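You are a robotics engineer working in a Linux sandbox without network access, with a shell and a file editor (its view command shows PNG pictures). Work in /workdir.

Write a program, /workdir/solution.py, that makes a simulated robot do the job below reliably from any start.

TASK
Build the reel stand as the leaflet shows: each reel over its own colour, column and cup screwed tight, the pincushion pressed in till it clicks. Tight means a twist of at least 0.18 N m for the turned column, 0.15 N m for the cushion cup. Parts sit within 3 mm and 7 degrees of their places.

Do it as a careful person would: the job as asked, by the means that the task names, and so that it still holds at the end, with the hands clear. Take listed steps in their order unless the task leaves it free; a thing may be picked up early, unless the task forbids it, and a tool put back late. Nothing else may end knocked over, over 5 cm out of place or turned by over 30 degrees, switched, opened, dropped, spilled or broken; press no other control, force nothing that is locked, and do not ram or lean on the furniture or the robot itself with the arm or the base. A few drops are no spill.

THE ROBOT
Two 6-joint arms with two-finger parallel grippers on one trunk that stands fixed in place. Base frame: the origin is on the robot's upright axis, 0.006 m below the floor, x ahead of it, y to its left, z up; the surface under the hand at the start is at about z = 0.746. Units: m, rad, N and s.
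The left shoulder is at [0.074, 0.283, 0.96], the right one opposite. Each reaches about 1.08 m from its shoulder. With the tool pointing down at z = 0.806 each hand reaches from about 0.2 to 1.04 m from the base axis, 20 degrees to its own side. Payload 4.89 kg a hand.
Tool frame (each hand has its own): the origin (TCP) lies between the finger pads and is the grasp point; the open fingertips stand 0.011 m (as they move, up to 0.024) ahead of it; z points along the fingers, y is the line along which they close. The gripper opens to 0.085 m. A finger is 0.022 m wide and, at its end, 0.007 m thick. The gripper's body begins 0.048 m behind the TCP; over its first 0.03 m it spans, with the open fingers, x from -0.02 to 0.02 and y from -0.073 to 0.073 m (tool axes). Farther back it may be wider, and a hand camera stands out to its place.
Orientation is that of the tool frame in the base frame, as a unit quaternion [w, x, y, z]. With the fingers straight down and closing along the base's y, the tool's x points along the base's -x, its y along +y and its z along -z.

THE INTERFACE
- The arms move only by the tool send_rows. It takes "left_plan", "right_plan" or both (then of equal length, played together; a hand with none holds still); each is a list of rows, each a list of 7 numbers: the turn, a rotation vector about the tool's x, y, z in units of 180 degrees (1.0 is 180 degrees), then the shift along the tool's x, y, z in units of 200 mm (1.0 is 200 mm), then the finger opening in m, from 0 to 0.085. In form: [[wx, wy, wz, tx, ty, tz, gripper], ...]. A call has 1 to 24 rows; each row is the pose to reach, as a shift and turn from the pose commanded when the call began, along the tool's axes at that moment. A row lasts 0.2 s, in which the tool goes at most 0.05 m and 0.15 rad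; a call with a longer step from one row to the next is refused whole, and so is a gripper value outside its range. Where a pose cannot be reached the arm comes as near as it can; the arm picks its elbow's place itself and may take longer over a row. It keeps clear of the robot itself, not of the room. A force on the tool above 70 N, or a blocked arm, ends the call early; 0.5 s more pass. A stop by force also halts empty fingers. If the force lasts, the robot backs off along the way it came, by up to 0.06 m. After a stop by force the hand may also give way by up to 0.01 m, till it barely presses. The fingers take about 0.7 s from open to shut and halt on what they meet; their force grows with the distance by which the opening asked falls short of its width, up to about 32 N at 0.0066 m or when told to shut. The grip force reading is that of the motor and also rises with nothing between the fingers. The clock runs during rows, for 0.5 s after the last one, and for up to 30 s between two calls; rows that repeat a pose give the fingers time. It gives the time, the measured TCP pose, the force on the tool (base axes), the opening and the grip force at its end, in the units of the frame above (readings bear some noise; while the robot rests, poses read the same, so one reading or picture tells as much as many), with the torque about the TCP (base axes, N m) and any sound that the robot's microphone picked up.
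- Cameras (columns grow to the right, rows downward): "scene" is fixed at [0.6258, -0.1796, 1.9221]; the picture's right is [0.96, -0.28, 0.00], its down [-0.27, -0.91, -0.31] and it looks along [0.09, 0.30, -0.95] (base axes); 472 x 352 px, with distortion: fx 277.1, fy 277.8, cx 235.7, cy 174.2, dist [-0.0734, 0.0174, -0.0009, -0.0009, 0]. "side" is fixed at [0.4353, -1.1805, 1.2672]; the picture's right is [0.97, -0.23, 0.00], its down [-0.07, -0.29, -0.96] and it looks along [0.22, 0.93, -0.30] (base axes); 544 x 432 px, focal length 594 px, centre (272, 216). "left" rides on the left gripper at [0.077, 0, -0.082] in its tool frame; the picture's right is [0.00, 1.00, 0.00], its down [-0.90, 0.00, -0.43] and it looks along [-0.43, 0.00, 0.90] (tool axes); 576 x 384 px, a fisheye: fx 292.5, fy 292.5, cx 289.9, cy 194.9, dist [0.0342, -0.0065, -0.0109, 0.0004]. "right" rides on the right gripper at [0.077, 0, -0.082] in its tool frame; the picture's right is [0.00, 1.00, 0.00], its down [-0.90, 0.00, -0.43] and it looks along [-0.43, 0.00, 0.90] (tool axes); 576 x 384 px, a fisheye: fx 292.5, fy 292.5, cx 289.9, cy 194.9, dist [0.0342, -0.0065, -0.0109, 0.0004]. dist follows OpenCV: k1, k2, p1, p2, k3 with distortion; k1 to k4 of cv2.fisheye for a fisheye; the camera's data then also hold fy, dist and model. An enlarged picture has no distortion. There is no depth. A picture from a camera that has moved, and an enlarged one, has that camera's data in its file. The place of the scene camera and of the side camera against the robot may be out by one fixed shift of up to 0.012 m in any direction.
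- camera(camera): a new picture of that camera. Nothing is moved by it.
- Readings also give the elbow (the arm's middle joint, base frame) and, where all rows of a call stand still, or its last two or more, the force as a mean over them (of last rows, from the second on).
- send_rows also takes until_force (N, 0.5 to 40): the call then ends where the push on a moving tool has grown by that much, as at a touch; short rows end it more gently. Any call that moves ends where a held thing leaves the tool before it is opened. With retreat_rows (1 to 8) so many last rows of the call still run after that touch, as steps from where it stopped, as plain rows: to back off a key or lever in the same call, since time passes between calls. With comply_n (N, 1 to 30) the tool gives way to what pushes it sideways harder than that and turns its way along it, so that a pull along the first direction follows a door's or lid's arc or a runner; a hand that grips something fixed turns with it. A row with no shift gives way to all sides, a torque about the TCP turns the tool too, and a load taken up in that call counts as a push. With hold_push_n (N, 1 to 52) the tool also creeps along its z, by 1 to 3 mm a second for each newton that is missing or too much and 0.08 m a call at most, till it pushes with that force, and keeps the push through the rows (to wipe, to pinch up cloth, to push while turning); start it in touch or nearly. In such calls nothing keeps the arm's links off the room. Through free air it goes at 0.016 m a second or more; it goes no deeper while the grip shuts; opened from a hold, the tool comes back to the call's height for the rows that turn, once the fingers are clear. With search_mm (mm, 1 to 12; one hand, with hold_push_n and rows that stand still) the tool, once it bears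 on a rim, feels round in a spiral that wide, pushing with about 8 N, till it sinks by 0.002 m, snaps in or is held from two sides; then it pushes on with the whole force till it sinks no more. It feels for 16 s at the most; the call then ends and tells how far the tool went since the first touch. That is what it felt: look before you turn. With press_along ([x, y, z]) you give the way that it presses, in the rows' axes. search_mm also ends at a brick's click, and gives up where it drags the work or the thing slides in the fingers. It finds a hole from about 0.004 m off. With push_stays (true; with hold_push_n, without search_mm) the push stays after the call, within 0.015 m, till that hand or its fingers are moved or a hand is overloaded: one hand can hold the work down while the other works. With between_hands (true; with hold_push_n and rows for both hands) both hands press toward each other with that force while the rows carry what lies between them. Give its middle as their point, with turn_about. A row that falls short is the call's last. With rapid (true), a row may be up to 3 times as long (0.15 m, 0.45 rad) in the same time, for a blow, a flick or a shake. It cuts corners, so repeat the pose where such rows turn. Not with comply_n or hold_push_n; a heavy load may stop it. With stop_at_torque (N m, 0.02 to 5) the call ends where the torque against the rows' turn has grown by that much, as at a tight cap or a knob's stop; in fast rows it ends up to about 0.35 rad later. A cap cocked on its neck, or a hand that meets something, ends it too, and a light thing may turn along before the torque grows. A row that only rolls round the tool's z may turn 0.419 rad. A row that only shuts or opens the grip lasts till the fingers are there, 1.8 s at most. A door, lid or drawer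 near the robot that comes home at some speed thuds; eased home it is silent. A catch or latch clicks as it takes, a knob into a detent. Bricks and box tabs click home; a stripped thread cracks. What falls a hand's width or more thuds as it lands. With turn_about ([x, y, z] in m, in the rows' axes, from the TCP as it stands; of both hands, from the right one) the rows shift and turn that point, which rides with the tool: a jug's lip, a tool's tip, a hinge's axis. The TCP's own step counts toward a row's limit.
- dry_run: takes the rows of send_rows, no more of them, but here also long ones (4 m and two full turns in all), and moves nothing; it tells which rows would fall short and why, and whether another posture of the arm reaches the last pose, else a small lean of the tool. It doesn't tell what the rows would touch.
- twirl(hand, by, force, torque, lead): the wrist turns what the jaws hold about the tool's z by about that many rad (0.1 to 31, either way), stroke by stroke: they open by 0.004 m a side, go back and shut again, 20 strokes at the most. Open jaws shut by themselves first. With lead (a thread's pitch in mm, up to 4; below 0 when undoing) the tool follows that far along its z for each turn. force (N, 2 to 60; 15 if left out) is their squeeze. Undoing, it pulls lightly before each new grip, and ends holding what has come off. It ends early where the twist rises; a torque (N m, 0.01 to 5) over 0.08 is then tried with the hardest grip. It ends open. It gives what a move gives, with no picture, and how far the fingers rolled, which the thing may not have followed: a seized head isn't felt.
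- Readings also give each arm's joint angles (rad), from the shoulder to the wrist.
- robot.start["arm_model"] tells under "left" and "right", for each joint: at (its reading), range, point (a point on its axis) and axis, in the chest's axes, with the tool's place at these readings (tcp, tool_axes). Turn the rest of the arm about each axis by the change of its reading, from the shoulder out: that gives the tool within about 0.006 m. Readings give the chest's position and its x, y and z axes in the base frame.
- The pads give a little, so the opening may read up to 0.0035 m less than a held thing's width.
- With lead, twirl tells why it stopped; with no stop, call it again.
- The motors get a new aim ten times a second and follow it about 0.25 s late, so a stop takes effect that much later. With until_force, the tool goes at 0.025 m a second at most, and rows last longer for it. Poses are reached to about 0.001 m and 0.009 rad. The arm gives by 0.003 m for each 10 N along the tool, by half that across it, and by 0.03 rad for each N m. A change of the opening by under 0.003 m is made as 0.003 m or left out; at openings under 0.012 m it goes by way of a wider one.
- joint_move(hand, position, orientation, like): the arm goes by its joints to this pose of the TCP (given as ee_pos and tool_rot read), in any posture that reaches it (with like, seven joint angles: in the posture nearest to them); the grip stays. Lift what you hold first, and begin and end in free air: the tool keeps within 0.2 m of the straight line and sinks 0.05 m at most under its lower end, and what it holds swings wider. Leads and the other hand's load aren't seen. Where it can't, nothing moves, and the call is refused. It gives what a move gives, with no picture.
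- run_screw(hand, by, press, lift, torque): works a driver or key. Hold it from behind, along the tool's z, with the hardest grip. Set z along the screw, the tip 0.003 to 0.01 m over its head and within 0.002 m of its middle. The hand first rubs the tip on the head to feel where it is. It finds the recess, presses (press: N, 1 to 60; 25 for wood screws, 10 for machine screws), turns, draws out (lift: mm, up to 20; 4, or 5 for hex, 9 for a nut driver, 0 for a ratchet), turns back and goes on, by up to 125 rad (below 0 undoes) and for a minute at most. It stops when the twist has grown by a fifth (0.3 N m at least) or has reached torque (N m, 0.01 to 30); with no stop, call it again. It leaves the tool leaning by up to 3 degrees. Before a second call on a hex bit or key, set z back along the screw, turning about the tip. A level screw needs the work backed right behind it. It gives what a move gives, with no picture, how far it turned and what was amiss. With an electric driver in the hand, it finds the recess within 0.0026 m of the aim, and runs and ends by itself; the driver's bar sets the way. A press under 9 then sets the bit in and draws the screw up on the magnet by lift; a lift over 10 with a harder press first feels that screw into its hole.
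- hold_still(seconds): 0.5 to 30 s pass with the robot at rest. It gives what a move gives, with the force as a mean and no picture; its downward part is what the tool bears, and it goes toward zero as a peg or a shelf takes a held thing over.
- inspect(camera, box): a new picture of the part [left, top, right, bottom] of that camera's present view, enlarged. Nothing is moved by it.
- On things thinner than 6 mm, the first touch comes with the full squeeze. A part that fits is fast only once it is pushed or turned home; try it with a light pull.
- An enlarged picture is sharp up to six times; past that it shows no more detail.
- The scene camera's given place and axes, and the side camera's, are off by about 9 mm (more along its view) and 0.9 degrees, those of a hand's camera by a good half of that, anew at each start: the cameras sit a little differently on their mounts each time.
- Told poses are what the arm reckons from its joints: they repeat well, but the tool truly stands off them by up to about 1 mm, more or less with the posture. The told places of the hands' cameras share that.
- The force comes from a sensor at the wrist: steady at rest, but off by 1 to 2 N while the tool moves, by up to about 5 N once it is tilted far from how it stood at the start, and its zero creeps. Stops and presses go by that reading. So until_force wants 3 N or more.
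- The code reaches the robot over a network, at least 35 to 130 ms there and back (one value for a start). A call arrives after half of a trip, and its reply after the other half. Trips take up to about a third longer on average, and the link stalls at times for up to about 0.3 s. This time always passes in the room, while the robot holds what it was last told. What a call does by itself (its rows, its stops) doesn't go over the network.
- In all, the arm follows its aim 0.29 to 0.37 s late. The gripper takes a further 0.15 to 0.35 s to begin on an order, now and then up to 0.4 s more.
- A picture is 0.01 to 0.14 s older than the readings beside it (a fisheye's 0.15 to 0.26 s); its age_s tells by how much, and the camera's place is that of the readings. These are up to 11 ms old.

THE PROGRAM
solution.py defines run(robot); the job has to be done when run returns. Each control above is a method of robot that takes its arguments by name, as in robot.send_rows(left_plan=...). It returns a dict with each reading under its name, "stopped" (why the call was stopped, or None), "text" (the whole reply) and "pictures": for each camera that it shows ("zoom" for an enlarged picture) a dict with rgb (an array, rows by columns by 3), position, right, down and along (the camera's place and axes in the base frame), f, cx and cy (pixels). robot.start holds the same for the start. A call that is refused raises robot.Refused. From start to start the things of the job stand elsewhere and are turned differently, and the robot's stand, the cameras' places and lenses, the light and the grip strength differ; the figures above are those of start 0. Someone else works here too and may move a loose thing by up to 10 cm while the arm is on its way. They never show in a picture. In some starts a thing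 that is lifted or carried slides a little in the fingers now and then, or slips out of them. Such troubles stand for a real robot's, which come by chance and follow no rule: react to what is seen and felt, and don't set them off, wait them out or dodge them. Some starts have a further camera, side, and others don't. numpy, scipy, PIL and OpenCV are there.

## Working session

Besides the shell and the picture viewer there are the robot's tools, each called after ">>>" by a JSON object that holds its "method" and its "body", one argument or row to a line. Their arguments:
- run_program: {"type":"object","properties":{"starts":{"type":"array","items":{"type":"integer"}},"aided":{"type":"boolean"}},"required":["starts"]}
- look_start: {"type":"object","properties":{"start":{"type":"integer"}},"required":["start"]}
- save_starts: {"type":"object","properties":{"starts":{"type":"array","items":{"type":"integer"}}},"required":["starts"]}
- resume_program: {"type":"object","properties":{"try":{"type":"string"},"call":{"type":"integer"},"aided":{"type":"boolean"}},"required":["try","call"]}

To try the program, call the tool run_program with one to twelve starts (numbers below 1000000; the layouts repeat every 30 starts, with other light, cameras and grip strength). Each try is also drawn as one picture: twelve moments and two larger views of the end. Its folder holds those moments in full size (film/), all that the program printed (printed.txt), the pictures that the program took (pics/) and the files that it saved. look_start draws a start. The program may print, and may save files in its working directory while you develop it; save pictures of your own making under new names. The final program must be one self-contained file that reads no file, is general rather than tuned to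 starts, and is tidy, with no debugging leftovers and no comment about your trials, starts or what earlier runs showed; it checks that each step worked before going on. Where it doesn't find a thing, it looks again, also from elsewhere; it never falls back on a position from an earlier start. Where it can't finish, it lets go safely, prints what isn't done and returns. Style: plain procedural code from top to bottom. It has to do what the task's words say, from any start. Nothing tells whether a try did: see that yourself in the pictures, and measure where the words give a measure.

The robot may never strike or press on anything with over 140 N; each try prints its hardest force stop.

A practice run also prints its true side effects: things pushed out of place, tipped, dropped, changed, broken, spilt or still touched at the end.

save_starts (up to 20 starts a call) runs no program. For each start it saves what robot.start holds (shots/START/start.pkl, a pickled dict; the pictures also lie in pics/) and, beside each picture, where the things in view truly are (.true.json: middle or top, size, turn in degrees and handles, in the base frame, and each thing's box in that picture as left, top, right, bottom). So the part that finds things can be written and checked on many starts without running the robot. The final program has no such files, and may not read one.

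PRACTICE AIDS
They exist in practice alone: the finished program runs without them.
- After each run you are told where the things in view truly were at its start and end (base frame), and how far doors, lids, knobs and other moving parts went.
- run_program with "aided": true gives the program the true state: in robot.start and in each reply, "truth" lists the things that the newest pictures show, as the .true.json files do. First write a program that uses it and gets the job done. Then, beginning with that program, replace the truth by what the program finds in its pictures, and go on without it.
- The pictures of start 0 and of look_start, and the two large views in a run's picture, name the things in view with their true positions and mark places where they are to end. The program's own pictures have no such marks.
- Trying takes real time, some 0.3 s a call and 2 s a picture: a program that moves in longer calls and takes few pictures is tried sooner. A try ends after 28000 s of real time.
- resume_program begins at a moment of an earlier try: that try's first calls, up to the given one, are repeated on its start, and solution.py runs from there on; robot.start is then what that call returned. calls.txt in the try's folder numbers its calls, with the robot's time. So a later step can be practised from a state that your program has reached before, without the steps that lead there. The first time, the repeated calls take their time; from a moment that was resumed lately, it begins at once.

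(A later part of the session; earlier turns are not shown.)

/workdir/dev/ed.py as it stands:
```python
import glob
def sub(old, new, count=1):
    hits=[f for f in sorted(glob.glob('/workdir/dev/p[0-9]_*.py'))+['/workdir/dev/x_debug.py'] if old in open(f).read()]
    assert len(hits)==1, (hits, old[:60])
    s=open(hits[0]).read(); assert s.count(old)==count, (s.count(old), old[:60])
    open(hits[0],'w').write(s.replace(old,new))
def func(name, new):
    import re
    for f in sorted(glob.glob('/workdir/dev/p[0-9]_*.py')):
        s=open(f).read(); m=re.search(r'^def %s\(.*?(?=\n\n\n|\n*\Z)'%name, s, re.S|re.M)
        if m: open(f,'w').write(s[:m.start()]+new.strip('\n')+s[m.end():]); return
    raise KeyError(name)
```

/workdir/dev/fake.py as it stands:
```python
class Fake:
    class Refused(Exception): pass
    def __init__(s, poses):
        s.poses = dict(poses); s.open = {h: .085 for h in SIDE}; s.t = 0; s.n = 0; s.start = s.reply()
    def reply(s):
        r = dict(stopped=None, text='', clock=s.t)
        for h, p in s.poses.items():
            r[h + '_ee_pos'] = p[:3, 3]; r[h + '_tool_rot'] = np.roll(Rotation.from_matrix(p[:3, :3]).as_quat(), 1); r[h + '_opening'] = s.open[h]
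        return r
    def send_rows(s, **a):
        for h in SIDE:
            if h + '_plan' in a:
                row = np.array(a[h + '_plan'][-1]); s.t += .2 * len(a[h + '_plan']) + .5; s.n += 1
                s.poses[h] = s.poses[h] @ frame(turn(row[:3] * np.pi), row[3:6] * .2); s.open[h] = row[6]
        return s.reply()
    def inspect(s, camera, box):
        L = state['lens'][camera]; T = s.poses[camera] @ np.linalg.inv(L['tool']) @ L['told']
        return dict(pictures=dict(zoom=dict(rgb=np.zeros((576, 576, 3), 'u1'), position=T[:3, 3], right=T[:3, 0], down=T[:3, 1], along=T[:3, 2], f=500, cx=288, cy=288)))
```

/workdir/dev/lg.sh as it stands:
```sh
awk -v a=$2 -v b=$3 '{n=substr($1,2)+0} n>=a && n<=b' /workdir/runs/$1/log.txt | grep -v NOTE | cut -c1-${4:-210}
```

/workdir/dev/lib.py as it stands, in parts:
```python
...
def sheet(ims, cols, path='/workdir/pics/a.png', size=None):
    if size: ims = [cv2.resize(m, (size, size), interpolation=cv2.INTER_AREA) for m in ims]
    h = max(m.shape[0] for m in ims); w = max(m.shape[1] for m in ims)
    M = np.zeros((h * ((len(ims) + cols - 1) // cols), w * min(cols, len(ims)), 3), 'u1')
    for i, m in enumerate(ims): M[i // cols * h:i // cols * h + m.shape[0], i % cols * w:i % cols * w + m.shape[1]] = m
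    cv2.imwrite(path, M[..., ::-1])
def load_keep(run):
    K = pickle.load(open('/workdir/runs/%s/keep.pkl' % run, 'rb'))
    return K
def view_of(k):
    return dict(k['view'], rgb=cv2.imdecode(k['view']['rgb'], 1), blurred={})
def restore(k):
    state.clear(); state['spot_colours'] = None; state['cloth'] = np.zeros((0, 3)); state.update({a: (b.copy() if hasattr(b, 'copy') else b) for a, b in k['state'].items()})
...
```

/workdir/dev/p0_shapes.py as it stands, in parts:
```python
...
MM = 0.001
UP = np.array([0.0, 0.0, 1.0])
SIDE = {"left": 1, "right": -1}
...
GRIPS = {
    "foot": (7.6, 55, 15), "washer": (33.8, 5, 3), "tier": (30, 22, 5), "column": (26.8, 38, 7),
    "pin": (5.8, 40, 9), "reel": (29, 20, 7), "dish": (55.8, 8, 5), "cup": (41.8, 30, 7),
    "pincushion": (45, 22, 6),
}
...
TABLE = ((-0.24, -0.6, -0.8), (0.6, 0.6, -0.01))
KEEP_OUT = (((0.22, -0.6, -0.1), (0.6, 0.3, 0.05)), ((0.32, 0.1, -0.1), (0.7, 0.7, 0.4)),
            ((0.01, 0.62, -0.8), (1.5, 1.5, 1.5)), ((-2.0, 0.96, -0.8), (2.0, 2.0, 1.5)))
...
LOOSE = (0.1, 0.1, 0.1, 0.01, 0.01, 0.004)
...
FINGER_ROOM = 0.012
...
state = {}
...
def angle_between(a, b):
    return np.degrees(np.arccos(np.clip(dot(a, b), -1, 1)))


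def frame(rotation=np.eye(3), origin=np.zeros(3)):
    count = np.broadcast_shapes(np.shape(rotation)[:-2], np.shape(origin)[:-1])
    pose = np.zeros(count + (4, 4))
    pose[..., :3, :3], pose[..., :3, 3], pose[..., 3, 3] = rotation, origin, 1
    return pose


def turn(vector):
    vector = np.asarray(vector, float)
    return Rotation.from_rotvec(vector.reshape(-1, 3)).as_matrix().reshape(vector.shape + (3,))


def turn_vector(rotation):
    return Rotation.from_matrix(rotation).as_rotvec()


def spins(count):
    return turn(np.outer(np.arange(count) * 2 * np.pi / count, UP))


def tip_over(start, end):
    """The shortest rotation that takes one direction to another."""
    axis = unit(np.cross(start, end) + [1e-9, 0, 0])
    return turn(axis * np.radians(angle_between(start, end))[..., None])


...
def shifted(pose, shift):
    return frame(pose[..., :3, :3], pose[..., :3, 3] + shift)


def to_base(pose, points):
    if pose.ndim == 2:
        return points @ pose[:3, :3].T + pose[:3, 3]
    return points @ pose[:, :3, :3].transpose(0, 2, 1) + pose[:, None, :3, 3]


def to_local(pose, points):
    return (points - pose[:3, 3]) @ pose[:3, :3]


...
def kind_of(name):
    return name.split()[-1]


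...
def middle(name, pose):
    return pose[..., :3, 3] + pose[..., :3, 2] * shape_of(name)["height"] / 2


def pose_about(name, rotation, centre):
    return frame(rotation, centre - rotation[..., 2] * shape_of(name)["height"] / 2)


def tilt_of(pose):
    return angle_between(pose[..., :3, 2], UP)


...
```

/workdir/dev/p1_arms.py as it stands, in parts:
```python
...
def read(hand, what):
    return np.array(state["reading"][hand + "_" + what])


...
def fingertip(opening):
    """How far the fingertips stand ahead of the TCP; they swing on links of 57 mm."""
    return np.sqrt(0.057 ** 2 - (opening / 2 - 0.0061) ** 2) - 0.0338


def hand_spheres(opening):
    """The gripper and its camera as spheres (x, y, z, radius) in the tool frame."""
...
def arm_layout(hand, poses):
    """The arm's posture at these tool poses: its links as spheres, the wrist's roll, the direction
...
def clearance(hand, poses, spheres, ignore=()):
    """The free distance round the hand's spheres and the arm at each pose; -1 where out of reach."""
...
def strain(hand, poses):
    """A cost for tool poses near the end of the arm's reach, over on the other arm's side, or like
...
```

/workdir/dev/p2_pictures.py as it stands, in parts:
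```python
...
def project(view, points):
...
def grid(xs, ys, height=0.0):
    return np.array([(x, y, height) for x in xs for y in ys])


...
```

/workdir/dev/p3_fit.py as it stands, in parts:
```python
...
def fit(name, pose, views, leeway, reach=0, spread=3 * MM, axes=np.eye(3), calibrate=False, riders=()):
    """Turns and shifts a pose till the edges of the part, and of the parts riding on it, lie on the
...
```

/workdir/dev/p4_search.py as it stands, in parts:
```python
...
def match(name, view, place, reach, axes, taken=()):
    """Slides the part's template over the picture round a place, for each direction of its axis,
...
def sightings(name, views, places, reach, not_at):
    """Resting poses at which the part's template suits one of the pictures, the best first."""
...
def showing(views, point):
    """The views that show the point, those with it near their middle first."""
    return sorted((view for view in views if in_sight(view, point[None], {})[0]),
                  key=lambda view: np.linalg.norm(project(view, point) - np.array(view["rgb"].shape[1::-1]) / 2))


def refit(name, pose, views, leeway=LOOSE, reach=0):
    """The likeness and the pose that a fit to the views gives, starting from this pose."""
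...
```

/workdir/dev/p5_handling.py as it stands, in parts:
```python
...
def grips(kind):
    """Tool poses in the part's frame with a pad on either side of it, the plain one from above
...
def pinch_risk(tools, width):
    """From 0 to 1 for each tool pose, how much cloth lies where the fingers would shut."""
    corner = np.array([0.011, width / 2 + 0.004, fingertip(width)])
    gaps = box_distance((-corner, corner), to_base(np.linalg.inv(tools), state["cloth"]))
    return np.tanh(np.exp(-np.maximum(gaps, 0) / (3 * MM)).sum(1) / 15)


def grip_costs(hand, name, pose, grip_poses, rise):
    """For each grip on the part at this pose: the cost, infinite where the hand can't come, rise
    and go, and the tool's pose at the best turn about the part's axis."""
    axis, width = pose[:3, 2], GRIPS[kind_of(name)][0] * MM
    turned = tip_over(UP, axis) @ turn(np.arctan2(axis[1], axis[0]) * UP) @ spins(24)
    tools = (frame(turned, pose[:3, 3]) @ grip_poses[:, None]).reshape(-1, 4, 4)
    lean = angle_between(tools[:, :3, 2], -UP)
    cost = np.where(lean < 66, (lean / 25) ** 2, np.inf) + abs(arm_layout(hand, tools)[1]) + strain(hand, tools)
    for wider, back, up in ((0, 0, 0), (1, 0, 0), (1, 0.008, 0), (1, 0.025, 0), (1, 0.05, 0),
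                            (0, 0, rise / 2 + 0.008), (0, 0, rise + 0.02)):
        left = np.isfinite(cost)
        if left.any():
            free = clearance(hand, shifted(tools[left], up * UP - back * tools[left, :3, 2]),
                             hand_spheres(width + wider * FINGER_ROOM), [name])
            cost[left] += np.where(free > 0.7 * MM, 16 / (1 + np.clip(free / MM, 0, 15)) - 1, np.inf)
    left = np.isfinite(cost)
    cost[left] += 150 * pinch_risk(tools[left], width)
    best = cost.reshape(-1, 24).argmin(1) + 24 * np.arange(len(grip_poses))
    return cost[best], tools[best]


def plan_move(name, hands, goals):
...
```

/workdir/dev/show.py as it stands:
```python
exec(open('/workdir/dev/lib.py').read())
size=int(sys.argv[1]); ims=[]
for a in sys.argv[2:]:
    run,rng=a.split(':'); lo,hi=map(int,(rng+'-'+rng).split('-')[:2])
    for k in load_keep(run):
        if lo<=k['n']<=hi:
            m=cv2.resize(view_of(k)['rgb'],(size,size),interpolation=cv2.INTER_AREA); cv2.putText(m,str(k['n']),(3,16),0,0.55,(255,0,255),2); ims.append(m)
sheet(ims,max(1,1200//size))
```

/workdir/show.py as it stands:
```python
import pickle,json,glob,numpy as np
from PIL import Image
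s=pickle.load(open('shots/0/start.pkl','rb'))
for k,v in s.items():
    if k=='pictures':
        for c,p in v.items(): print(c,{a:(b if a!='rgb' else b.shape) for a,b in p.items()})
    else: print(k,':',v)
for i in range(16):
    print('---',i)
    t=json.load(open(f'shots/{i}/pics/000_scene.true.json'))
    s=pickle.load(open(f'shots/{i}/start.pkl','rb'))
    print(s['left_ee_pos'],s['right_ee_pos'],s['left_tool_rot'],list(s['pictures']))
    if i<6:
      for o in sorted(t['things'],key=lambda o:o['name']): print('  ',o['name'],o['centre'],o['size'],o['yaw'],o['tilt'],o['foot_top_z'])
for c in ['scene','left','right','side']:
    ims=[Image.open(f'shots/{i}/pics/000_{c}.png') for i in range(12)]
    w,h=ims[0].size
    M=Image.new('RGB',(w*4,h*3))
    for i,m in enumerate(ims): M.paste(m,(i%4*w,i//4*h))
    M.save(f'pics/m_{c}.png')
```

```bash
cd /workdir; cat runs/020_start125/printed.txt; bash dev/lg.sh 020_start125 40 175 190 | head -60; echo; bash dev/lg.sh 020_start141 158 185 200
```

```text
Not done: column, first pin, second pin, third pin, fourth pin, blue reel, green reel, yellow reel, red reel, dish, cup, pincushion
room column True@127; room column False@131; room column False@135; room column False@139; room column False@143; room column False@147; room column False@151; room column False@155; room column False@159; room column False@163; room column False@167
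[45 97] calibrate left True [66.  66.2 65.9 54.2 65.6] at [703. -84. 782.] err [ 0.4 -0.1  0.8] tilt 0.1/0
[45 97] stock missing [] new tier[ 4 31]T0 colu[ 15 -13]T91 dish[-11  41]T0 cup[-18  33]T1 pinc[  3 -28]T4 wash[ 0 18]T5 blue[ 17 -22]T82 gree[-16 -39]T89 yell[-12 -33]T1 red [ -1 -36]T1
[45 97] BUILD real 415 foot
[45 97] BUILD real 415 washer
[49 132] stand left 67: 65 foot off  at [703. -84. 782.] err [ 0.3 -0.2  0.6] tilt 0.2/0 moved [-0.1 -0.2 -0.1]
[53 138] examine washer left 0.72 at [835. 150. 750.] err [ 0.6 -0.5  0.5] tilt 0.1/0
[53 138] move washer left pitch 0 lean 0 pad [ 0. -3.] to [703.3 -84.  768.1] T0 entry 0.049
[57 150]       send_ 7 p [834.5 150.6 770.9] F [0.1 0.4 0.8] o 0.0465  
[57 150]   reach True ['0.86'] [-0.1  0.1  0.7]
[61 155]   hold True 0.85 0.85 0.85 o 0.0336 moved [ 0.2 -0.1  0.2] 0.1 at [834. 151. 771.] err [0.3 0.6 0.6] tilt 0.2/0
[64 159]   hold True 0.82 0.82 0.82 o 0.0336 moved [-0.1  0.   0. ] 0.1 at [704. -84. 836.] err [ 0.7 -0.2  0.3] tilt 0.1/0
[66 166]       send_ 7 p [703.5 -83.6 792.2] F [0.4 0.2 0.8] o 0.0336 STOP touch
[66 166]   lower True [ 0.3  0.5 -0.3]
[72 177] stand left 63: 63 65 washer off [ 0.2  0.1 -0.4] at [704. -84. 772.] err [0.6 0.  0.4] tilt 0.3/0 moved [0.1 0.1 0.2]
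[72 177] BUILD real 504 tier
[76 184] examine tier left 0.55 at [888. 270. 760.] err [-0.2 -0.4  1.1] tilt 0.1/0
[76 184] move tier left pitch 0 lean 0 pad [-0. -5.] to [703.4 -84.1 777.3] T0 entry 0.04
[80 194]       send_ 7 p [887.5 270.4 785.9] F [0.  0.  0.5] o 0.042  
[80 194]   reach True ['0.75'] [-0.3  0.7  0.3]
[84 200]   hold True 0.71 0.71 0.71 o 0.0291 moved [-0.2  0.3  0.8] 0.2 at [888. 270. 779.] err [ 0.2 -0.3  0.4] tilt 0.1/0
[87 204]   hold True 0.72 0.72 0.72 o 0.0291 moved [ 0.2 -0.   0. ] 0.1 at [703. -84. 844.] err [ 0.5 -0.2  0.2] tilt 0.4/0
[89 211]       send_ 7 p [702.9 -83.8 817.2] F [0.4 0.  1.7] o 0.0291 STOP touch
[89 211]   lower True [-0.8 -0.1 -0.8]
[95 222] stand left 70: 00 63 tier off [-0.5 -0.2 -0.8] at [703. -84. 791.] err [0.4 0.4 1.1] tilt 0.1/0 moved [0.9 0.5 0.6]
[95 222] BUILD real 574 column
[100 234] stand right 68: 00 67 tier off [-0.6 -0.1 -0.8] at [703. -84. 790.] err [-0.1  0.  -0.2] tilt 0.1/0 moved [-0.5 -0.3 -1.3]
[104 243] examine column right 0.63 at [ 942. -182.  748.] err [-0.2 -0.  -0.6] tilt 91.2/91
[108 249] examine column right 0.64 at [ 942. -182.  748.] err [-0.1 -0.2 -1.3] tilt 91.2/91
[112 257] examine blue reel right 0.68 at [ 946. -277.  752.] err [-0.4 -0.7 -1.4] tilt 80.9/81
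[112 257] move blue reel right pitch 60 lean 42 pad [ 5. -3.] to [763.2  94.6 746.2] T0 entry 0
[116 270]       send_ 7 p [ 934.  -280.3  769.2] F [1.2 2.6 0.7] o 0.0356  
[116 270]   reach True ['0.84'] [ 0.4 -0.3  0.4]
[120 275]   hold True 0.86 0.86 0.86 o 0.0297 moved [-0.7 -0.5  0.2] 0.3 at [ 947. -277.  771.] err [ 0.6 -0.  -1.7] tilt 98.9/81
[123 281]   hold True 0.81 0.81 0.81 o 0.0297 moved [0.1 0.1 0. ] 0.2 at [764.  95. 777.] err [-0.6  0.  -2.1] tilt 0.2/180
[125 285]       send_ 7 p [772.8  77.5 769.5] F [-3.   0.6  2.8] o 0.0297 STOP touch
[125 285]   lower True [-0.   0.2 -2.4]
[131 296] examine column right 0.63 at [ 942. -182.  748.] err [-0.1  0.1 -1.1] tilt 91.2/91
[135 303] examine column right 0.63 at [ 942. -182.  748.] err [-0.3  0.1 -1.1] tilt 91.1/91
[139 310] examine column right 0.63 at [ 942. -182.  748.] err [-0.3  0.1 -0.9] tilt 91.2/91
[143 316] examine column right 0.63 at [ 942. -182.  748.] err [-0.2 -0.1 -1.3] tilt 91.2/91
[147 323] examine column right 0.64 at [ 942. -182.  748.] err [-0.1 -0.  -1. ] tilt 91.1/91
[151 330] examine column right 0.63 at [ 942. -182.  748.] err [-0.1 -0.1 -1. ] tilt 91.2/91
[155 337] examine column right 0.64 at [ 942. -182.  748.] err [ 0.  -0.  -1.1] tilt 91.2/91
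[159 343] examine column right 0.63 at [ 942. -182.  748.] err [-0.2 -0.1 -1.2] tilt 91.2/91
[163 350] examine column right 0.63 at [ 942. -182.  748.] err [-0.2 -0.1 -1. ] tilt 91.1/91
[167 357] examine column right 0.63 at [ 942. -182.  748.] err [-0.3  0.  -1.4] tilt 91.2/91

[158 438] examine first pin right 0.65 at [ 755. -197.  774.] err [ 0.3 -0.3  0.6] tilt 0.2/0
[158 438] move first pin right pitch 0 lean 0 pad [ 0. -9.] to [580.1 -32.2 778.9] T0 entry 0.01
[162 448]       send_ 7 p [ 755.6 -196.7  800.5] F [0.1 0.5 1. ] o 0.0184  
[162 448]   reach True ['0.74'] [ 0.2  0.6 -0.2]
[165 454]   hold False  o 0.0 moved [0. 0. 0.] 0.0 at [ 756. -197.  797.] err [ 0.9 -0.1 24.4] tilt 0.1/0
[165 454]   lower False [ 175.8 -164.9   -8.6]
[166 455]   hold False  o 0.0 moved [0. 0. 0.] 0.0 at [ 756. -197.  797.] err [ 1.  -0.1 24.4] tilt 0.1/0
[166 455]   lower False [ 175.9 -164.9   -8.6]
[172 465] stock missing [] new firs[  5 -16]T0
[176 475] stand right 71: 00 75 60 column off [ 0.3  0.1 -0.5] at [633. -32. 843.] err [ 0.5  0.3 -0.8] tilt 0.3/0 moved [ 0.4  0.  -0.1]
[180 483] examine first pin right 0.66 at [ 756. -198.  773.] err [ 0.7 -0.6  0.5] tilt 0.1/0
[180 483] move first pin right pitch 0 lean 0 pad [-0. -9.] to [580.4 -32.1 778.8] T0 entry 0.01
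[183 491]       send_ 7 p [ 755.3 -197.8  800.3] F [0.  0.1 0.6] o 0.018  
[183 491]   reach True ['0.74'] [-0.4 -0.2 -0.3]
```

```bash
cd /workdir; python3 dev/stats.py 020
```

```text
-examine xy        n201 med 0.60 | 810.54 141@398cup  810.54 141@402cup  810.54 141@406cup  593.69 141@390cup
-examine z         n201 med 0.50 | 59.60 143@271reel  47.90 143@279reel  47.10 143@283reel  47.10 143@287reel
-hold moved        n348 med 0.55 | 7.01 124@206pin  5.98 136@60foot  3.83 124@214pin  2.02 149@131column
-hold xy           n348 med 0.64 | 2.42 124@209pin  2.02 124@214pin  1.75 124@206pin  1.71 127@121column
-stand moved       n233 med 0.32 | 1.80 143@98tier  1.49 127@106column  1.40 123@151column  1.28 149@448pincushion
-stand off xy      n233 med 0.32 | 1.13 149@336reel  1.08 136@403dish  1.00 124@316reel  0.98 127@297reel
calib min          n 24 med 0.51 | 0.38 136@34  0.42 125@34  0.43 149@34  0.45 123@34
examine column     n 27 med 0.63 | 0.56 123@120  0.56 129@119  0.58 149@123  0.59 130@119
examine cup        n 19 med 0.61 | 0.07 141@406  0.08 141@398  0.11 141@437  0.11 141@441
examine dish       n 11 med 0.71 | 0.57 141@362  0.59 130@343  0.62 123@338  0.63 143@359
examine foot       n  8 med 0.58 | 0.52 149@49  0.56 136@49  0.58 130@50  0.58 131@49
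examine pin        n 47 med 0.64 | 0.58 134@204  0.59 134@181  0.59 136@248  0.60 134@226
examine pincushion n 13 med 0.59 | 0.49 134@430  0.51 143@417  0.52 131@400  0.54 141@527
examine reel       n 51 med 0.73 | 0.15 143@271  0.16 143@283  0.16 143@287  0.17 143@279
examine tier       n 13 med 0.55 | 0.51 127@82  0.51 131@95  0.53 124@73  0.53 143@77
examine washer     n 12 med 0.72 | 0.65 123@68  0.66 141@72  0.67 134@72  0.68 143@54
hold               n348 med 0.70 | 0.31 149@131column  0.37 149@133column  0.38 124@206pin  0.38 136@301pin
reach              n198 med 0.73 | 0.49 149@127column  0.52 141@127column  0.52 141@512pincushion  0.53 127@114column
searches           n  1 med 1.00 | 1.00 143@92tier
stand column       n 29 med 0.58 | 0.48 123@151  0.49 123@139  0.50 149@184  0.51 127@141
stand cup          n 24 med 0.63 | 0.57 141@492  0.57 141@504  0.58 131@396  0.59 143@413
stand dish         n 19 med 0.66 | 0.61 143@378  0.62 130@362  0.62 141@358  0.65 131@338
stand pin          n 49 med 0.57 | 0.45 136@244  0.49 136@265  0.50 123@218  0.51 134@177
stand pincushion   n 26 med 0.68 | 0.54 131@419  0.59 131@430  0.59 141@545  0.59 141@556
stand reel         n 50 med 0.68 | 0.41 127@297  0.44 136@376  0.50 123@307  0.50 131@311
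stand tier         n 14 med 0.66 | 0.59 136@115  0.63 125@95  0.64 141@114  0.65 127@78
stand washer       n 22 med 0.66 | 0.58 143@50  0.60 141@91  0.62 141@68  0.63 136@68
stand whole        n233 med 0.64 | 0.53 127@73washer  0.53 131@333reel  0.54 129@355reel  0.55 134@344reel
```

```bash
cd /workdir; grep -h stock runs/020_start141/log.txt | cut -c1-260; bash dev/lg.sh 020_start141 380 470 170 | grep -v stock; echo; grep -h stock runs/020_start143/log.txt | cut -c1-260; bash dev/lg.sh 020_start143 265 320 170 | grep -v stock
```

```text
[45 92] stock missing [] new tier[ 1 43]T7 colu[ 9 13]T91 dish[-9 26]T0 cup[-21 -19]T71 pinc[-21   3]T180 wash[-12  15]T2 blue[ -3 -39]T1 gree[ -3 -12]T0 yell[-12 -34]T1 red [-13 -12]T0
[172 465] stock missing [] new firs[  5 -16]T0
[394 919] stock missing [] new cup[-39 -38]T78
[427 985] stock missing [] new cup[22 57]T71
[461 1060] stock missing [] new cup[-15  40]T0
[381 886] stand left 61: 00 59 67 74 51 57 67 dish off [ 0.1 -0.1 -0.6] at [631. -32. 875.] err [-0.9 -0.3 -0.8] tilt 0.1/0 moved [-0.1  0.1  0.3]
[381 886] BUILD real 1648 cup
[386 902] stand right 63: 00 66 73 73 48 71 62 dish off [ 0.  -0.1 -0.4] at [632. -32. 876.] err [ 0.1 -0.2 -0. ] tilt 0.3/0 moved [ 1.1 -0.1  0.6]
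[390 912] examine cup right 0.19 at [ 512. -282.  752.] err [  48.6 -591.7   -1.3] tilt 71.3/0
[398 933] examine cup right 0.08 at [ 366. -495.  756.] err [ -97.1 -804.7    2.6] tilt 77.7/0
[402 944] examine cup right 0.16 at [ 366. -495.  756.] err [ -97.1 -804.7    2.6] tilt 77.7/0
[406 956] examine cup right 0.07 at [ 366. -495.  756.] err [ -97.1 -804.7    2.6] tilt 77.7/0
[432 1006] examine cup left 0.20 at [791. 551. 751.] err [328.3 241.3  -1.5] tilt 70.9/0
[437 1021] examine cup left 0.11 at [686. 531. 752.] err [223.  221.2  -1.5] tilt 71.1/0
[441 1032] examine cup left 0.11 at [665. 527. 751.] err [201.8 217.2  -1.5] tilt 71.1/0
[465 1076] examine cup left 0.60 at [462. 310. 752.] err [-0.5  0.  -0.8] tilt 0.4/0
[469 1085] stand left 61: 00 58 67 70 53 67 65 dish off [ 0.1 -0.1 -0.6] at [631. -32. 875.] err [-0.8  0.  -0.9] tilt 0.1/0 moved [-1.   0.4 -0.7]

[46 101] stock missing [] new tier[ 5 38]T0 colu[12 10]T91 dish[-12  28]T0 cup[11 25]T0 pinc[-11 -35]T7 wash[11  2]T1 blue[ -5 -41]T1 gree[ -1 -36]T0 yell[ 26 -20]T88 red [-15 -12]T20
[275 664] stock missing [] new yell[ 22 -11]T97
[307 732] stock missing [] new yell[-10 -17]T0
[267 646] stand left 65: 00 68 66 00 64 74 64 green reel off [-0.4  0.3 -0.4] at [699. 350. 804.] err [-0.3  1.  -0.1] tilt 0.0/0 moved [ 0.1 -0.1 -0.1]
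[267 646] BUILD real 1351 yellow reel
[271 657] examine yellow reel left 0.15 at [1034.  368.  744.] err [334.6  18.9 -59.6] tilt 87.6/0
[279 680] examine yellow reel left 0.17 at [957. 417. 756.] err [257.5  67.5 -47.9] tilt 97.3/0
[283 691] examine yellow reel left 0.16 at [956. 417. 757.] err [257.4  67.9 -47.1] tilt 82.6/0
[287 704] examine yellow reel left 0.16 at [956. 417. 757.] err [257.4  67.9 -47.1] tilt 82.6/0
[311 752] examine yellow reel left 0.47 at [721. 199. 758.] err [-0.   0.6  0.5] tilt 0.1/0
[315 760] examine yellow reel left 0.50 at [721. 199. 758.] err [-0.2  0.7  0.1] tilt 0.2/0
[315 760] move yellow reel left pitch 0 lean 0 pad [-0. -7.] to [662.3 287.  787.3] T0 entry 0.042
[318 769]       send_ 7 p [720.4 198.8 776.8] F [0.1 0.1 0.3] o 0.0412  
[318 769]   reach True ['0.71'] [-0.5  0.1  0.2]
```

```bash
cd /workdir; cat > /tmp/a1.py <<'E'
exec(open('/workdir/dev/lib.py').read())
run, name, lo, hi = sys.argv[1], sys.argv[2], int(sys.argv[3]), int(sys.argv[4])
K = load_keep(run)
st = [k for k in K if k['n']>hi][0] if hi>44 else [k for k in K if k['n']>46][0]
restore(st)
views = [view_of(k) for k in K if lo<=k['n']<=hi][:10]
print([k['n'] for k in K if lo<=k['n']<=hi])
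c = np.array(eval(sys.argv[5]))/1e3
state['things'].pop(name, None)
places = to_base(state["board"], grid(np.linspace(-0.2, 0.2, 6), np.linspace(-0.55, 0.55, 15), 0.015))
pose = pose_about(name, np.eye(3), c)
print('true refit', refit(name, pose, views)[0])
ims=[]
for v in showing(views, c)[:3]:
    s, p = refit(name, pose, [v]); f = fit(name, pose, [v], LOOSE)[1]
    print(' view', s, f, match(name, v, c, 0.01, np.array([UP]))[0])
    x,y = project(v, c).astype(int); im = v['rgb'][max(y-60,0):y+60, max(x-60,0):x+60]; ims.append(cv2.resize(im,(360,360)))
for i, p in enumerate(sightings(name, views, places, 0.045, ())):
    if i>=45: break
    d = np.linalg.norm((middle(name,p)-c)[:2])
    if i<6 or d<0.02: print(i, (middle(name,p)*1e3).round(), round(tilt_of(p)), 'd %.0f'%(d*1e3), ['%.2f'%refit(name,p,views,reach=r)[0] for r in (0,0.02)])
sheet(ims,3)
E
python3 /tmp/a1.py 020_start141 cup 0 24 "[462,310,752]"; cp pics/a.png pics/b.png;  python3 /tmp/a1.py 020_start143 "yellow reel" 0 24 "[721,199,758]"; python3 -c "
import cv2,numpy as np
a=cv2.imread('/workdir/pics/a.png');b=cv2.imread('/workdir/pics/b.png');w=max(a.shape[1],b.shape[1])
cv2.imwrite('/workdir/pics/a.png',np.vstack([np.pad(m,((0,0),(0,w-m.shape[1]),(0,0))) for m in (b,a)]))"
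```

```text
[5, 7, 9, 11, 13, 15, 17, 19, 22, 24]
true refit 0.39461555927741787
 view 0.39461555927741787 [0.63] [0.64]
0 [436. 330. 755.] 20 d 33 ['0.22', '0.23']
1 [436. 334. 755.] 20 d 36 ['0.26', '0.23']
2 [436. 334. 752.] 0 d 35 ['0.21', '0.17']
3 [440. 333. 755.] 20 d 32 ['0.23', '0.16']
4 [435. 338. 752.] 0 d 38 ['0.21', '0.17']
5 [460. 312. 752.] 0 d 3 ['0.26', '0.39']
6 [458. 307. 755.] 20 d 5 ['0.33', '0.28']
8 [465. 313. 759.] 20 d 4 ['0.31', '0.31']
15 [467. 302. 761.] 70 d 10 ['0.20', '0.20']
32 [466. 300. 758.] 70 d 11 ['0.19', '0.22']
[5, 7, 9, 11, 13, 15, 17, 19, 21, 23]
true refit 0.3262851682869431
 view 0.36783108134239006 [0.51] [0.66]
 view 0.3353984236425403 [0.5] [0.6]
0 [721. 199. 759.] 0 d 0 ['0.33', '0.33']
1 [723. 199. 762.] 20 d 2 ['0.22', '0.20']
2 [721. 199. 759.] 0 d 1 ['0.32', '0.33']
3 [724. 198. 762.] 20 d 3 ['0.21', '0.25']
4 [961. 416. 746.] 90 d 323 ['0.19', '0.19']
5 [721. 200. 762.] 20 d 1 ['0.15', '0.18']
6 [719. 199. 759.] 0 d 2 ['0.33', '0.33']
8 [713. 200. 762.] 20 d 8 ['0.26', '0.26']
9 [725. 201. 762.] 20 d 4 ['0.18', '0.19']
10 [713. 203. 762.] 20 d 9 ['0.25', '0.26']
11 [714. 203. 762.] 20 d 8 ['0.26', '0.26']
12 [718. 201. 762.] 20 d 4 ['0.17', '0.19']
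23 [722. 195. 762.] 20 d 4 ['0.17', '0.11']
24 [724. 198. 762.] 20 d 4 ['0.21', '0.25']
25 [717. 203. 762.] 20 d 6 ['0.21', '0.19']
26 [715. 202. 762.] 20 d 6 ['0.26', '0.26']
35 [715. 202. 757.] 90 d 6 ['0.09', '0.10']
38 [720. 202. 759.] 0 d 3 ['0.33', '0.33']
44 [723. 202. 762.] 20 d 4 ['0.19', '0.20']
```

View /workdir/pics/a.png

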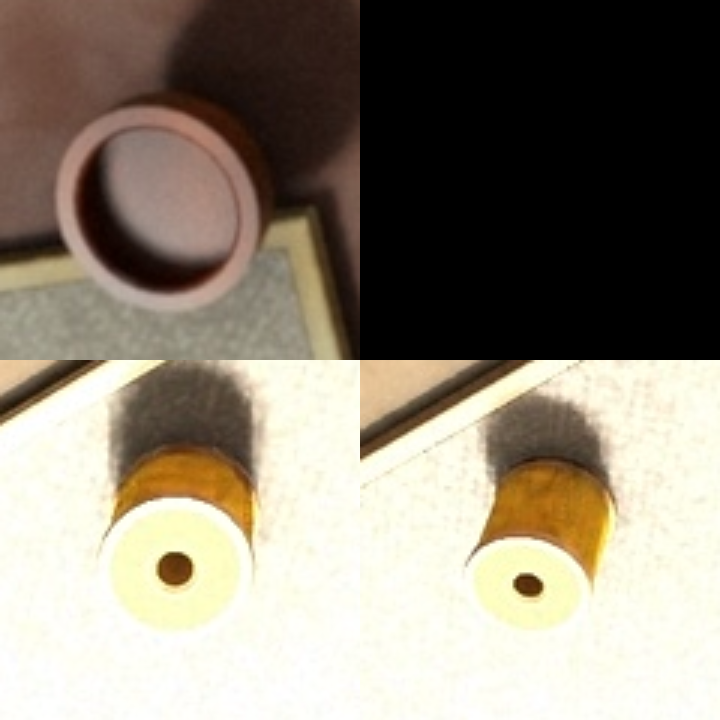

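```bash
cd /workdir; python3 dev/show.py 400 020_start125:128-135; cat > /tmp/a2.py <<'E'
exec(open('/workdir/dev/lib.py').read())
K = load_keep('020_start125'); k=[k for k in K if k['n']>=136][0]; restore(k)
b=state['board']; p=state['things']['column']
print('col local', to_local(b, p[:3,3])*1e3, to_local(b, p[:3,3]+0.08*p[:3,2])*1e3, 'board yaw', np.degrees(turn_vector(b[:3,:3])), len(state['cloth']))
G, own = grips('column')
for hand in SIDE:
    c, t = grip_costs(hand,'column',p,G,0.02)
    for i in np.flatnonzero(np.isfinite(c)):
        g=G[i]; print(hand, 'pitch %.0f'%angle_between(g[:3,2],-UP), (g[:3,3]+g[:3,2]*fingertip(.0268))*1e3, 'lean %.0f'%angle_between(t[i][:3,2],-UP), '%.0f %.0f'%(c[i], own[i]))
E
python3 /tmp/a2.py
```

```text
col local [ 147.06 -170.11    2.48] [159.51 -91.1    0.93] board yaw [ 0.    0.   -7.55] 198
```

View /workdir/pics/a.png

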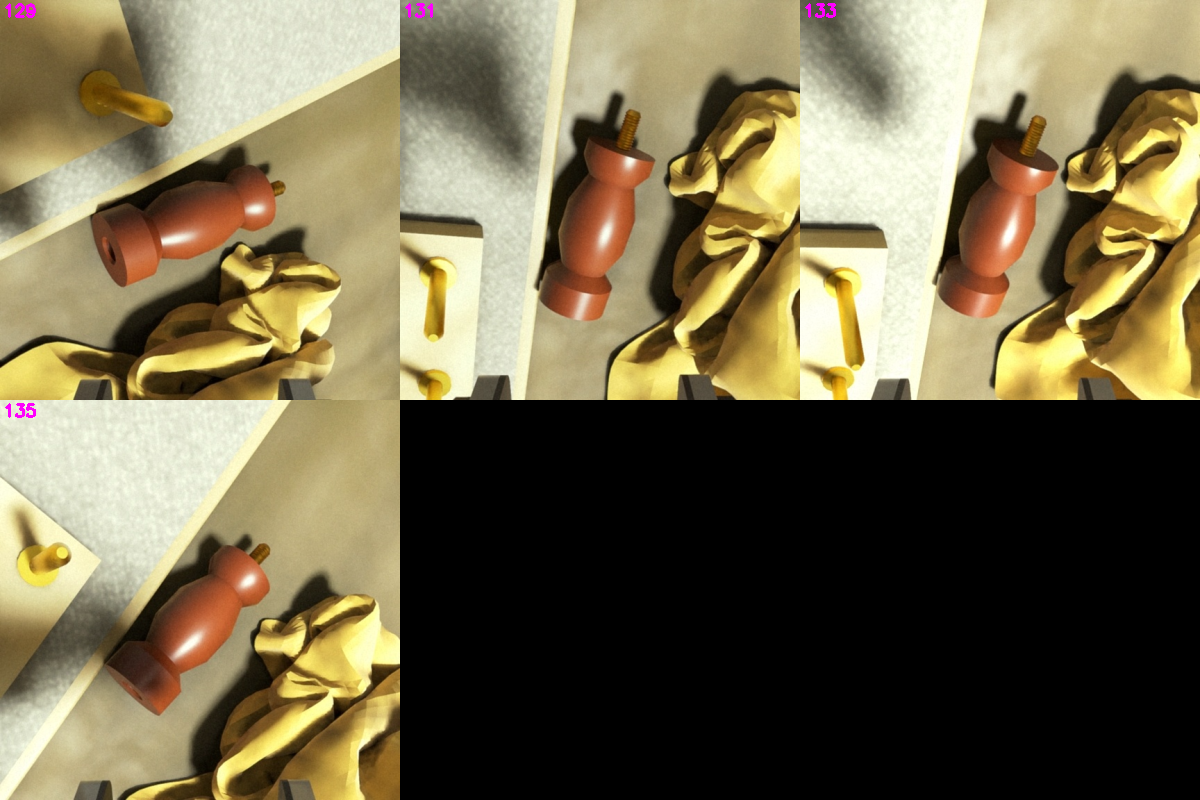

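```bash
cd /workdir; python3 - <<'E'
import json,glob,collections
S=collections.defaultdict(list)
for s in (0,2,5,9,29):
    for f in glob.glob(f'/workdir/shots/{s}/pics/*scene*.true.json'):
        T=json.load(open(f)); T=T if isinstance(T,list) else T.get('things',T)
        for t in T:
            if not any(w in t['name'] for w in ('reel','pin','foot','tier','column','cup','dish','washer')): S[t['name']].append((t.get('centre') or t.get('top'), t.get('size')))
for k,v in S.items(): print(k, v[:3])
E
cat dev/sim.py | head -80; ls runs/019_start121 runs/015*| head -40
```

```text
grey work board [([0.825, 0.082, 0.757], [0.84, 0.27, 0.022]), ([0.751, 0.064, 0.759], [0.84, 0.27, 0.022]), ([0.807, -0.032, 0.754], [0.84, 0.27, 0.022])]
yellow long-sleeved top [([0.841, -0.163, 0.776], None)]
exec(open('/workdir/dev/lib.py').read()); exec(open('/workdir/dev/fake.py').read())
sys.path.insert(0,'/workdir/dev'); import truth as TR, os
KNOWN={int(f.split('/')[3][9:])%30:pickle.load(open(f,'rb')) for f in glob.glob('/workdir/runs/015_*/true.pkl')}
def layout(i,rng):
    th=TR.things(i); pins=[o for o in th if o['name']=='reel pin']; a=np.radians(pins[0]['yaw']+90); R=turn(a*UP)
    b=frame(R,np.mean([p['centre'] for p in pins],0)-R@[.07,-.18,.029]); state.update(board=b,built=[],things={})
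    if i in KNOWN:
        dz=b[2,3]+.002-KNOWN[i]['first pin'][2,3]
        return b,{n:shifted(p,dz*UP) for n,p in KNOWN[i].items()}
    W={}; names={'pin':list(PINS),'reel':list(rng.permutation(REELS))}
    for o in sorted(th,key=lambda o:o.get('tilt',0)):
        k=kind_of(o['name'])
        if k not in PROFILES: continue
        c=[pose_about(k,tip_over(UP,ax),np.array(o['centre'])) for ax in directions(o['tilt'],90)]
        def bad(p): return max(abs((resting(k,p)-p)[2,3]),.0012)+sum(.001*(part_distance(n,q,to_base(p,SHAPES[k]['skin'][:,:3]))==0).sum() for n,q in W.items())+rng.random()*1e-4
        W[str(names[k].pop()) if k in names else k]=min(c,key=bad)
    return b,W
class Sim(Fake):
    def hold_still(s,seconds): s.t+=seconds; return s.reply()
    def inspect(s,**a): return dict(s.reply(),**Fake.inspect(s,**a))
    def twirl(s,**a): s.t+=60; return dict(s.reply(),stopped='twist')
    def send_rows(s,**a):
        Fake.send_rows(s,**a); h='left' if 'left_plan' in a else 'right'
        rows=np.array([[0]*7]+a[h+'_plan']); assert np.linalg.norm(np.diff(rows[:,3:6],axis=0),axis=1).max()<=.25
        if 'hold_push_n' in a: return dict(s.reply(),text='heard: snap')
        if a.get('until_force')==5: return dict(s.reply(),stopped='touch')
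        return s.reply()
_gs=go_straight
def go_straight(hand,goal,step=.02,**o):
    return _gs(hand,shifted(goal,.008*UP) if 'until_force' in o and hand in state['held'] else goal,step,**o)
def get_bearings():
    state.update(board=B,things=dict(W)); survey(); return True
def examine(name,hands):
    if not look_twice(middle(name,W[name]),.05,.22,hands,[name]): OUT.append('NOLOOK'); return False
    state['things'][name]=W[name]; return True
def check_stand(hand):
    n=state['built'][-1]
    if not look_twice(middle(n,W[n]),.1,.22,[hand],[n,'foot','tier']): OUT.append('NOSTANDLOOK'); return {}
    state['stand_seen_by']=hand; return {n:W[n] for n in state['built']}
def fit(name,pose,*a,**k): return pose,[1]
def holding(*a): return True
def measure_hold(h): return True
def take_stock(*a): pass
def seek(n): return True
_lg,_mp,_tr,_mr=let_go,move_part,travel,make_room
def let_go(hand,name):
    _lg(hand,name); p=state['things'][name]
    if kind_of(name) in ('cup','pincushion') and tilt_of(p)>50:
        ax=unit(p[:3,2]*[1,1,0])*np.sin(1.21)+UP*np.cos(1.21); p=resting(name,pose_about(name,tip_over(UP,ax),middle(name,p)))
    W[name]=p
def travel(h,g):
    ok=_tr(h,g)
    if not ok and sys._getframe(1).f_code.co_name!='look': OUT.append('NOROUTE:'+sys._getframe(1).f_code.co_name)
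    return ok
def make_room(n): OUT.append('ROOM:'+n); return _mr(n)
def move_part(name,plan):
    g=np.linalg.inv(plan['start'])@plan['tool']; G,C=grips(kind_of(name)); k=np.abs(G-g).sum((1,2)).argmin(); pitch=angle_between(g[:3,2],-UP)
    c=grip_costs(plan['hand'],name,plan['start'],g[None],.02)[0][0],grip_costs(plan['hand'],name,plan['goal'][1],g[None],plan['goal'][2])[0][0]
    direct=name!='foot' and SEATS[kind_of(name)][0] in [kind_of(b) for b in state['built']] and np.array_equal(plan['goal'][1],seat_of(name)[1])
    if (not direct and name!="foot") or 35<sum(c)+C[k]<1e9: OUT.append('%s(%s T%.0f p%.0f v%.0f c%.0f+%.0f%s)'%(name[:4],plan['hand'][0],tilt_of(plan['start']),pitch,C[k]-pitch/10,*c,'' if direct else ' >T%.0f'%tilt_of(plan['goal'][1])))
    ok=_mp(name,plan)
    if not ok: OUT.append('FAILED')
    return ok
_run=build
def build(n):
    state['spot_colours']=ORD; return _run(n)
def simulate(i,seed,change=None):
    global B,W,OUT,ORD
    rng=np.random.default_rng(seed); B,W=layout(i,rng); OUT=[]; ORD=tuple(rng.permutation(4).tolist()); t0=time.time()
    if change: change(rng)
    st=TR.start(i); state['reading']=st; r=Sim({h:tool_pose(h) for h in SIDE}); r.start=st
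    g=globals(); gb=get_bearings
    def start():
        r.poses={h:park_pose(h) for h in SIDE}; state['reading']=r.reply(); return gb()
    g['get_bearings']=start; g['print']=lambda s:OUT.append(s[:40]) if 'Not' in s else None
    try: run(r)
    finally: del g['print']; g['get_bearings']=gb
    return '%d %.0fs cpu%.0f '%(i,r.t,time.time()-t0)+' '.join(OUT)
if __name__=='__main__' and sys.argv[0].endswith('sim.py'):
    for i in ([int(a) for a in sys.argv[2:]] or range(30))[int(sys.argv[1])::2]: print(simulate(i,i),flush=True)
runs/015_start120:
cal.pkl
cal2.pkl
calls.txt
data.pkl
film
film.png
log.txt
pics
printed.txt
solution.py
things.pkl
true.pkl

runs/015_start122:
cal.pkl
cal2.pkl
calls.txt
data.pkl
film
film.png
log.txt
pics
printed.txt
solution.py
things.pkl
true.pkl

runs/015_start123:
cal.pkl
cal2.pkl
calls.txt
data.pkl
film
film.png
log.txt
pics
printed.txt
solution.py
things.pkl
```

```bash
cd /workdir; cp -r dev /tmp/dev_020; cat > /tmp/m1.py <<'E'
exec(open('/workdir/dev/lib.py').read())
rng=np.random.default_rng(0)
for run,n,name in (('020_start125',136,'column'),('020_start125',105,'column'),('020_start125',113,'blue reel'),('020_start129',120,'column'),('020_start149',124,'column'),('020_start141',124,'column'),('020_start127',111,'column')):
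    K = load_keep(run); k=[k for k in K if k['n']>=n][0]; restore(k); p0=state['things'][name]; G, own = grips(kind_of(name)); out=[]; t0=time.time()
    for t in range(6):
        p=shifted(p0, rng.normal(0,.001,3)*(t>0)); best=(np.inf,''); cnt=0
        for hand in SIDE:
            c, T = grip_costs(hand,name,p,G,0.02); cnt+=np.isfinite(c).sum(); i=(c+own).argmin(); g=G[i]
            best=min(best,(c[i]+own[i],'p%.0f/v%.0f/l%.0f'%(angle_between(g[:3,2],-UP),own[i]-angle_between(g[:3,2],-UP)/10,angle_between(T[i][:3,2],-UP))))
        out.append('%d:%.0f %s'%(cnt,*best))
    print(run,name,(to_local(state['board'],middle(name,p0))*1e3).round(),' | '.join(out),'%.1fs'%((time.time()-t0)/6))
E
python3 /tmp/m1.py; python3 - <<'E'
exec(open('/workdir/dev/ed.py').read())
func('grip_costs','''
def grip_costs(hand, name, pose, grip_poses, rise):
    """For each grip on the part at this pose: the cost, infinite where the hand can't come, rise
    and go, and the tool's pose at the best turn about the part's axis."""
    axis, width, count = pose[:3, 2], GRIPS[kind_of(name)][0] * MM, 24 if tilt_of(pose) < 45 else 48
    turned = tip_over(UP, axis) @ turn(np.arctan2(axis[1], axis[0]) * UP) @ spins(count)
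    tools = (frame(turned, pose[:3, 3]) @ grip_poses[:, None]).reshape(-1, 4, 4)
    lean = angle_between(tools[:, :3, 2], -UP)
    cost = np.where(lean < 66, (lean / 25) ** 2, np.inf) + abs(arm_layout(hand, tools)[1]) + strain(hand, tools)
    for wider, back, up in ((0, 0, 0), (0.5, 0, 0), (0.5, 0.008, 0), (0.5, 0.025, 0), (0.5, 0.05, 0),
                            (0, 0, rise / 2 + 0.008), (0, 0, rise + 0.02)):
        left = np.isfinite(cost)
        if left.any():
            free = clearance(hand, shifted(tools[left], up * UP - back * tools[left, :3, 2]),
                             hand_spheres(width + wider * FINGER_ROOM), [name]) / MM
            cost[left] += np.interp(free, (-0.7, 0.7, 2, 4, 8, 15), (60, 10, 5, 2.5, 1, 0), left=np.inf)
    left = np.isfinite(cost)
    cost[left] += 150 * pinch_risk(tools[left], width)
    best = cost.reshape(-1, count).argmin(1) + count * np.arange(len(grip_poses))
    return cost[best], tools[best]
''')
sub('(0.6, 0.3, 0.05))','(0.6, 0.3, 0.04))')
E
python3 /tmp/m1.py
```

```text
020_start125 column [ 153. -131.    2.] 0:inf  | 0:inf  | 0:inf  | 0:inf  | 0:inf  | 0:inf  0.1s
020_start125 column [ 153. -131.    2.] 0:inf  | 0:inf  | 0:inf  | 0:inf  | 0:inf  | 0:inf  0.1s
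020_start125 blue reel [ 170. -224.    5.] 30:55 p120/v8/l42 | 35:49 p120/v8/l42 | 30:59 p120/v20/l42 | 37:42 p110/v4/l33 | 31:61 p120/v20/l42 | 31:46 p120/v8/l42 0.1s
020_start129 column [ 154. -106.   10.] 87:17 p60/v4/l26 | 84:18 p60/v4/l26 | 89:15 p60/v0/l26 | 86:18 p60/v4/l26 | 90:18 p60/v4/l22 | 90:16 p60/v0/l26 0.1s
020_start149 column [152. 168.   8.] 102:38 p80/v25/l20 | 117:38 p80/v25/l20 | 107:37 p80/v25/l20 | 94:39 p90/v25/l10 | 110:37 p80/v25/l20 | 135:38 p90/v25/l10 0.2s
020_start141 column [ 86. 127.  14.] 282:11 p90/v0/l1 | 293:11 p80/v0/l11 | 263:12 p90/v0/l1 | 291:11 p90/v0/l1 | 289:11 p90/v0/l1 | 287:11 p90/v0/l1 0.4s
020_start127 column [112.  39.  13.] 213:13 p90/v0/l1 | 212:13 p90/v0/l1 | 235:12 p90/v0/l1 | 232:12 p90/v0/l1 | 212:13 p90/v0/l1 | 205:14 p90/v0/l1 0.2s
020_start125 column [ 153. -131.    2.] 20:63 p120/v20/l32 | 22:61 p120/v20/l32 | 9:69 p120/v20/l32 | 20:63 p120/v20/l32 | 9:74 p130/v20/l41 | 18:65 p120/v20/l32 0.1s
020_start125 column [ 153. -131.    2.] 21:62 p120/v20/l32 | 33:60 p120/v20/l32 | 13:67 p120/v20/l32 | 23:60 p120/v20/l32 | 21:63 p120/v20/l32 | 25:60 p120/v20/l32 0.1s
020_start125 blue reel [ 170. -224.    5.] 46:57 p120/v8/l42 | 49:49 p100/v4/l21 | 46:60 p120/v20/l42 | 50:41 p100/v4/l21 | 45:62 p80/v8/l22 | 50:48 p120/v8/l42 0.2s
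020_start129 column [ 154. -106.   10.] 98:18 p60/v4/l26 | 95:19 p60/v4/l26 | 106:16 p60/v0/l26 | 98:18 p60/v4/l26 | 100:18 p60/v4/l23 | 101:17 p60/v0/l26 0.3s
020_start149 column [152. 168.   8.] 180:38 p80/v25/l21 | 188:38 p80/v25/l21 | 178:38 p80/v25/l21 | 153:39 p80/v25/l21 | 176:38 p80/v25/l21 | 206:38 p100/v25/l0 0.5s
020_start141 column [ 86. 127.  14.] 303:12 p90/v0/l1 | 305:12 p90/v0/l1 | 290:14 p90/v0/l1 | 306:12 p90/v0/l1 | 303:12 p90/v0/l1 | 303:12 p90/v0/l1 0.8s
020_start127 column [112.  39.  13.] 243:14 p90/v0/l1 | 243:14 p90/v0/l1 | 259:13 p90/v0/l1 | 259:13 p90/v0/l1 | 243:14 p90/v0/l1 | 232:15 p90/v0/l1 0.5s
```

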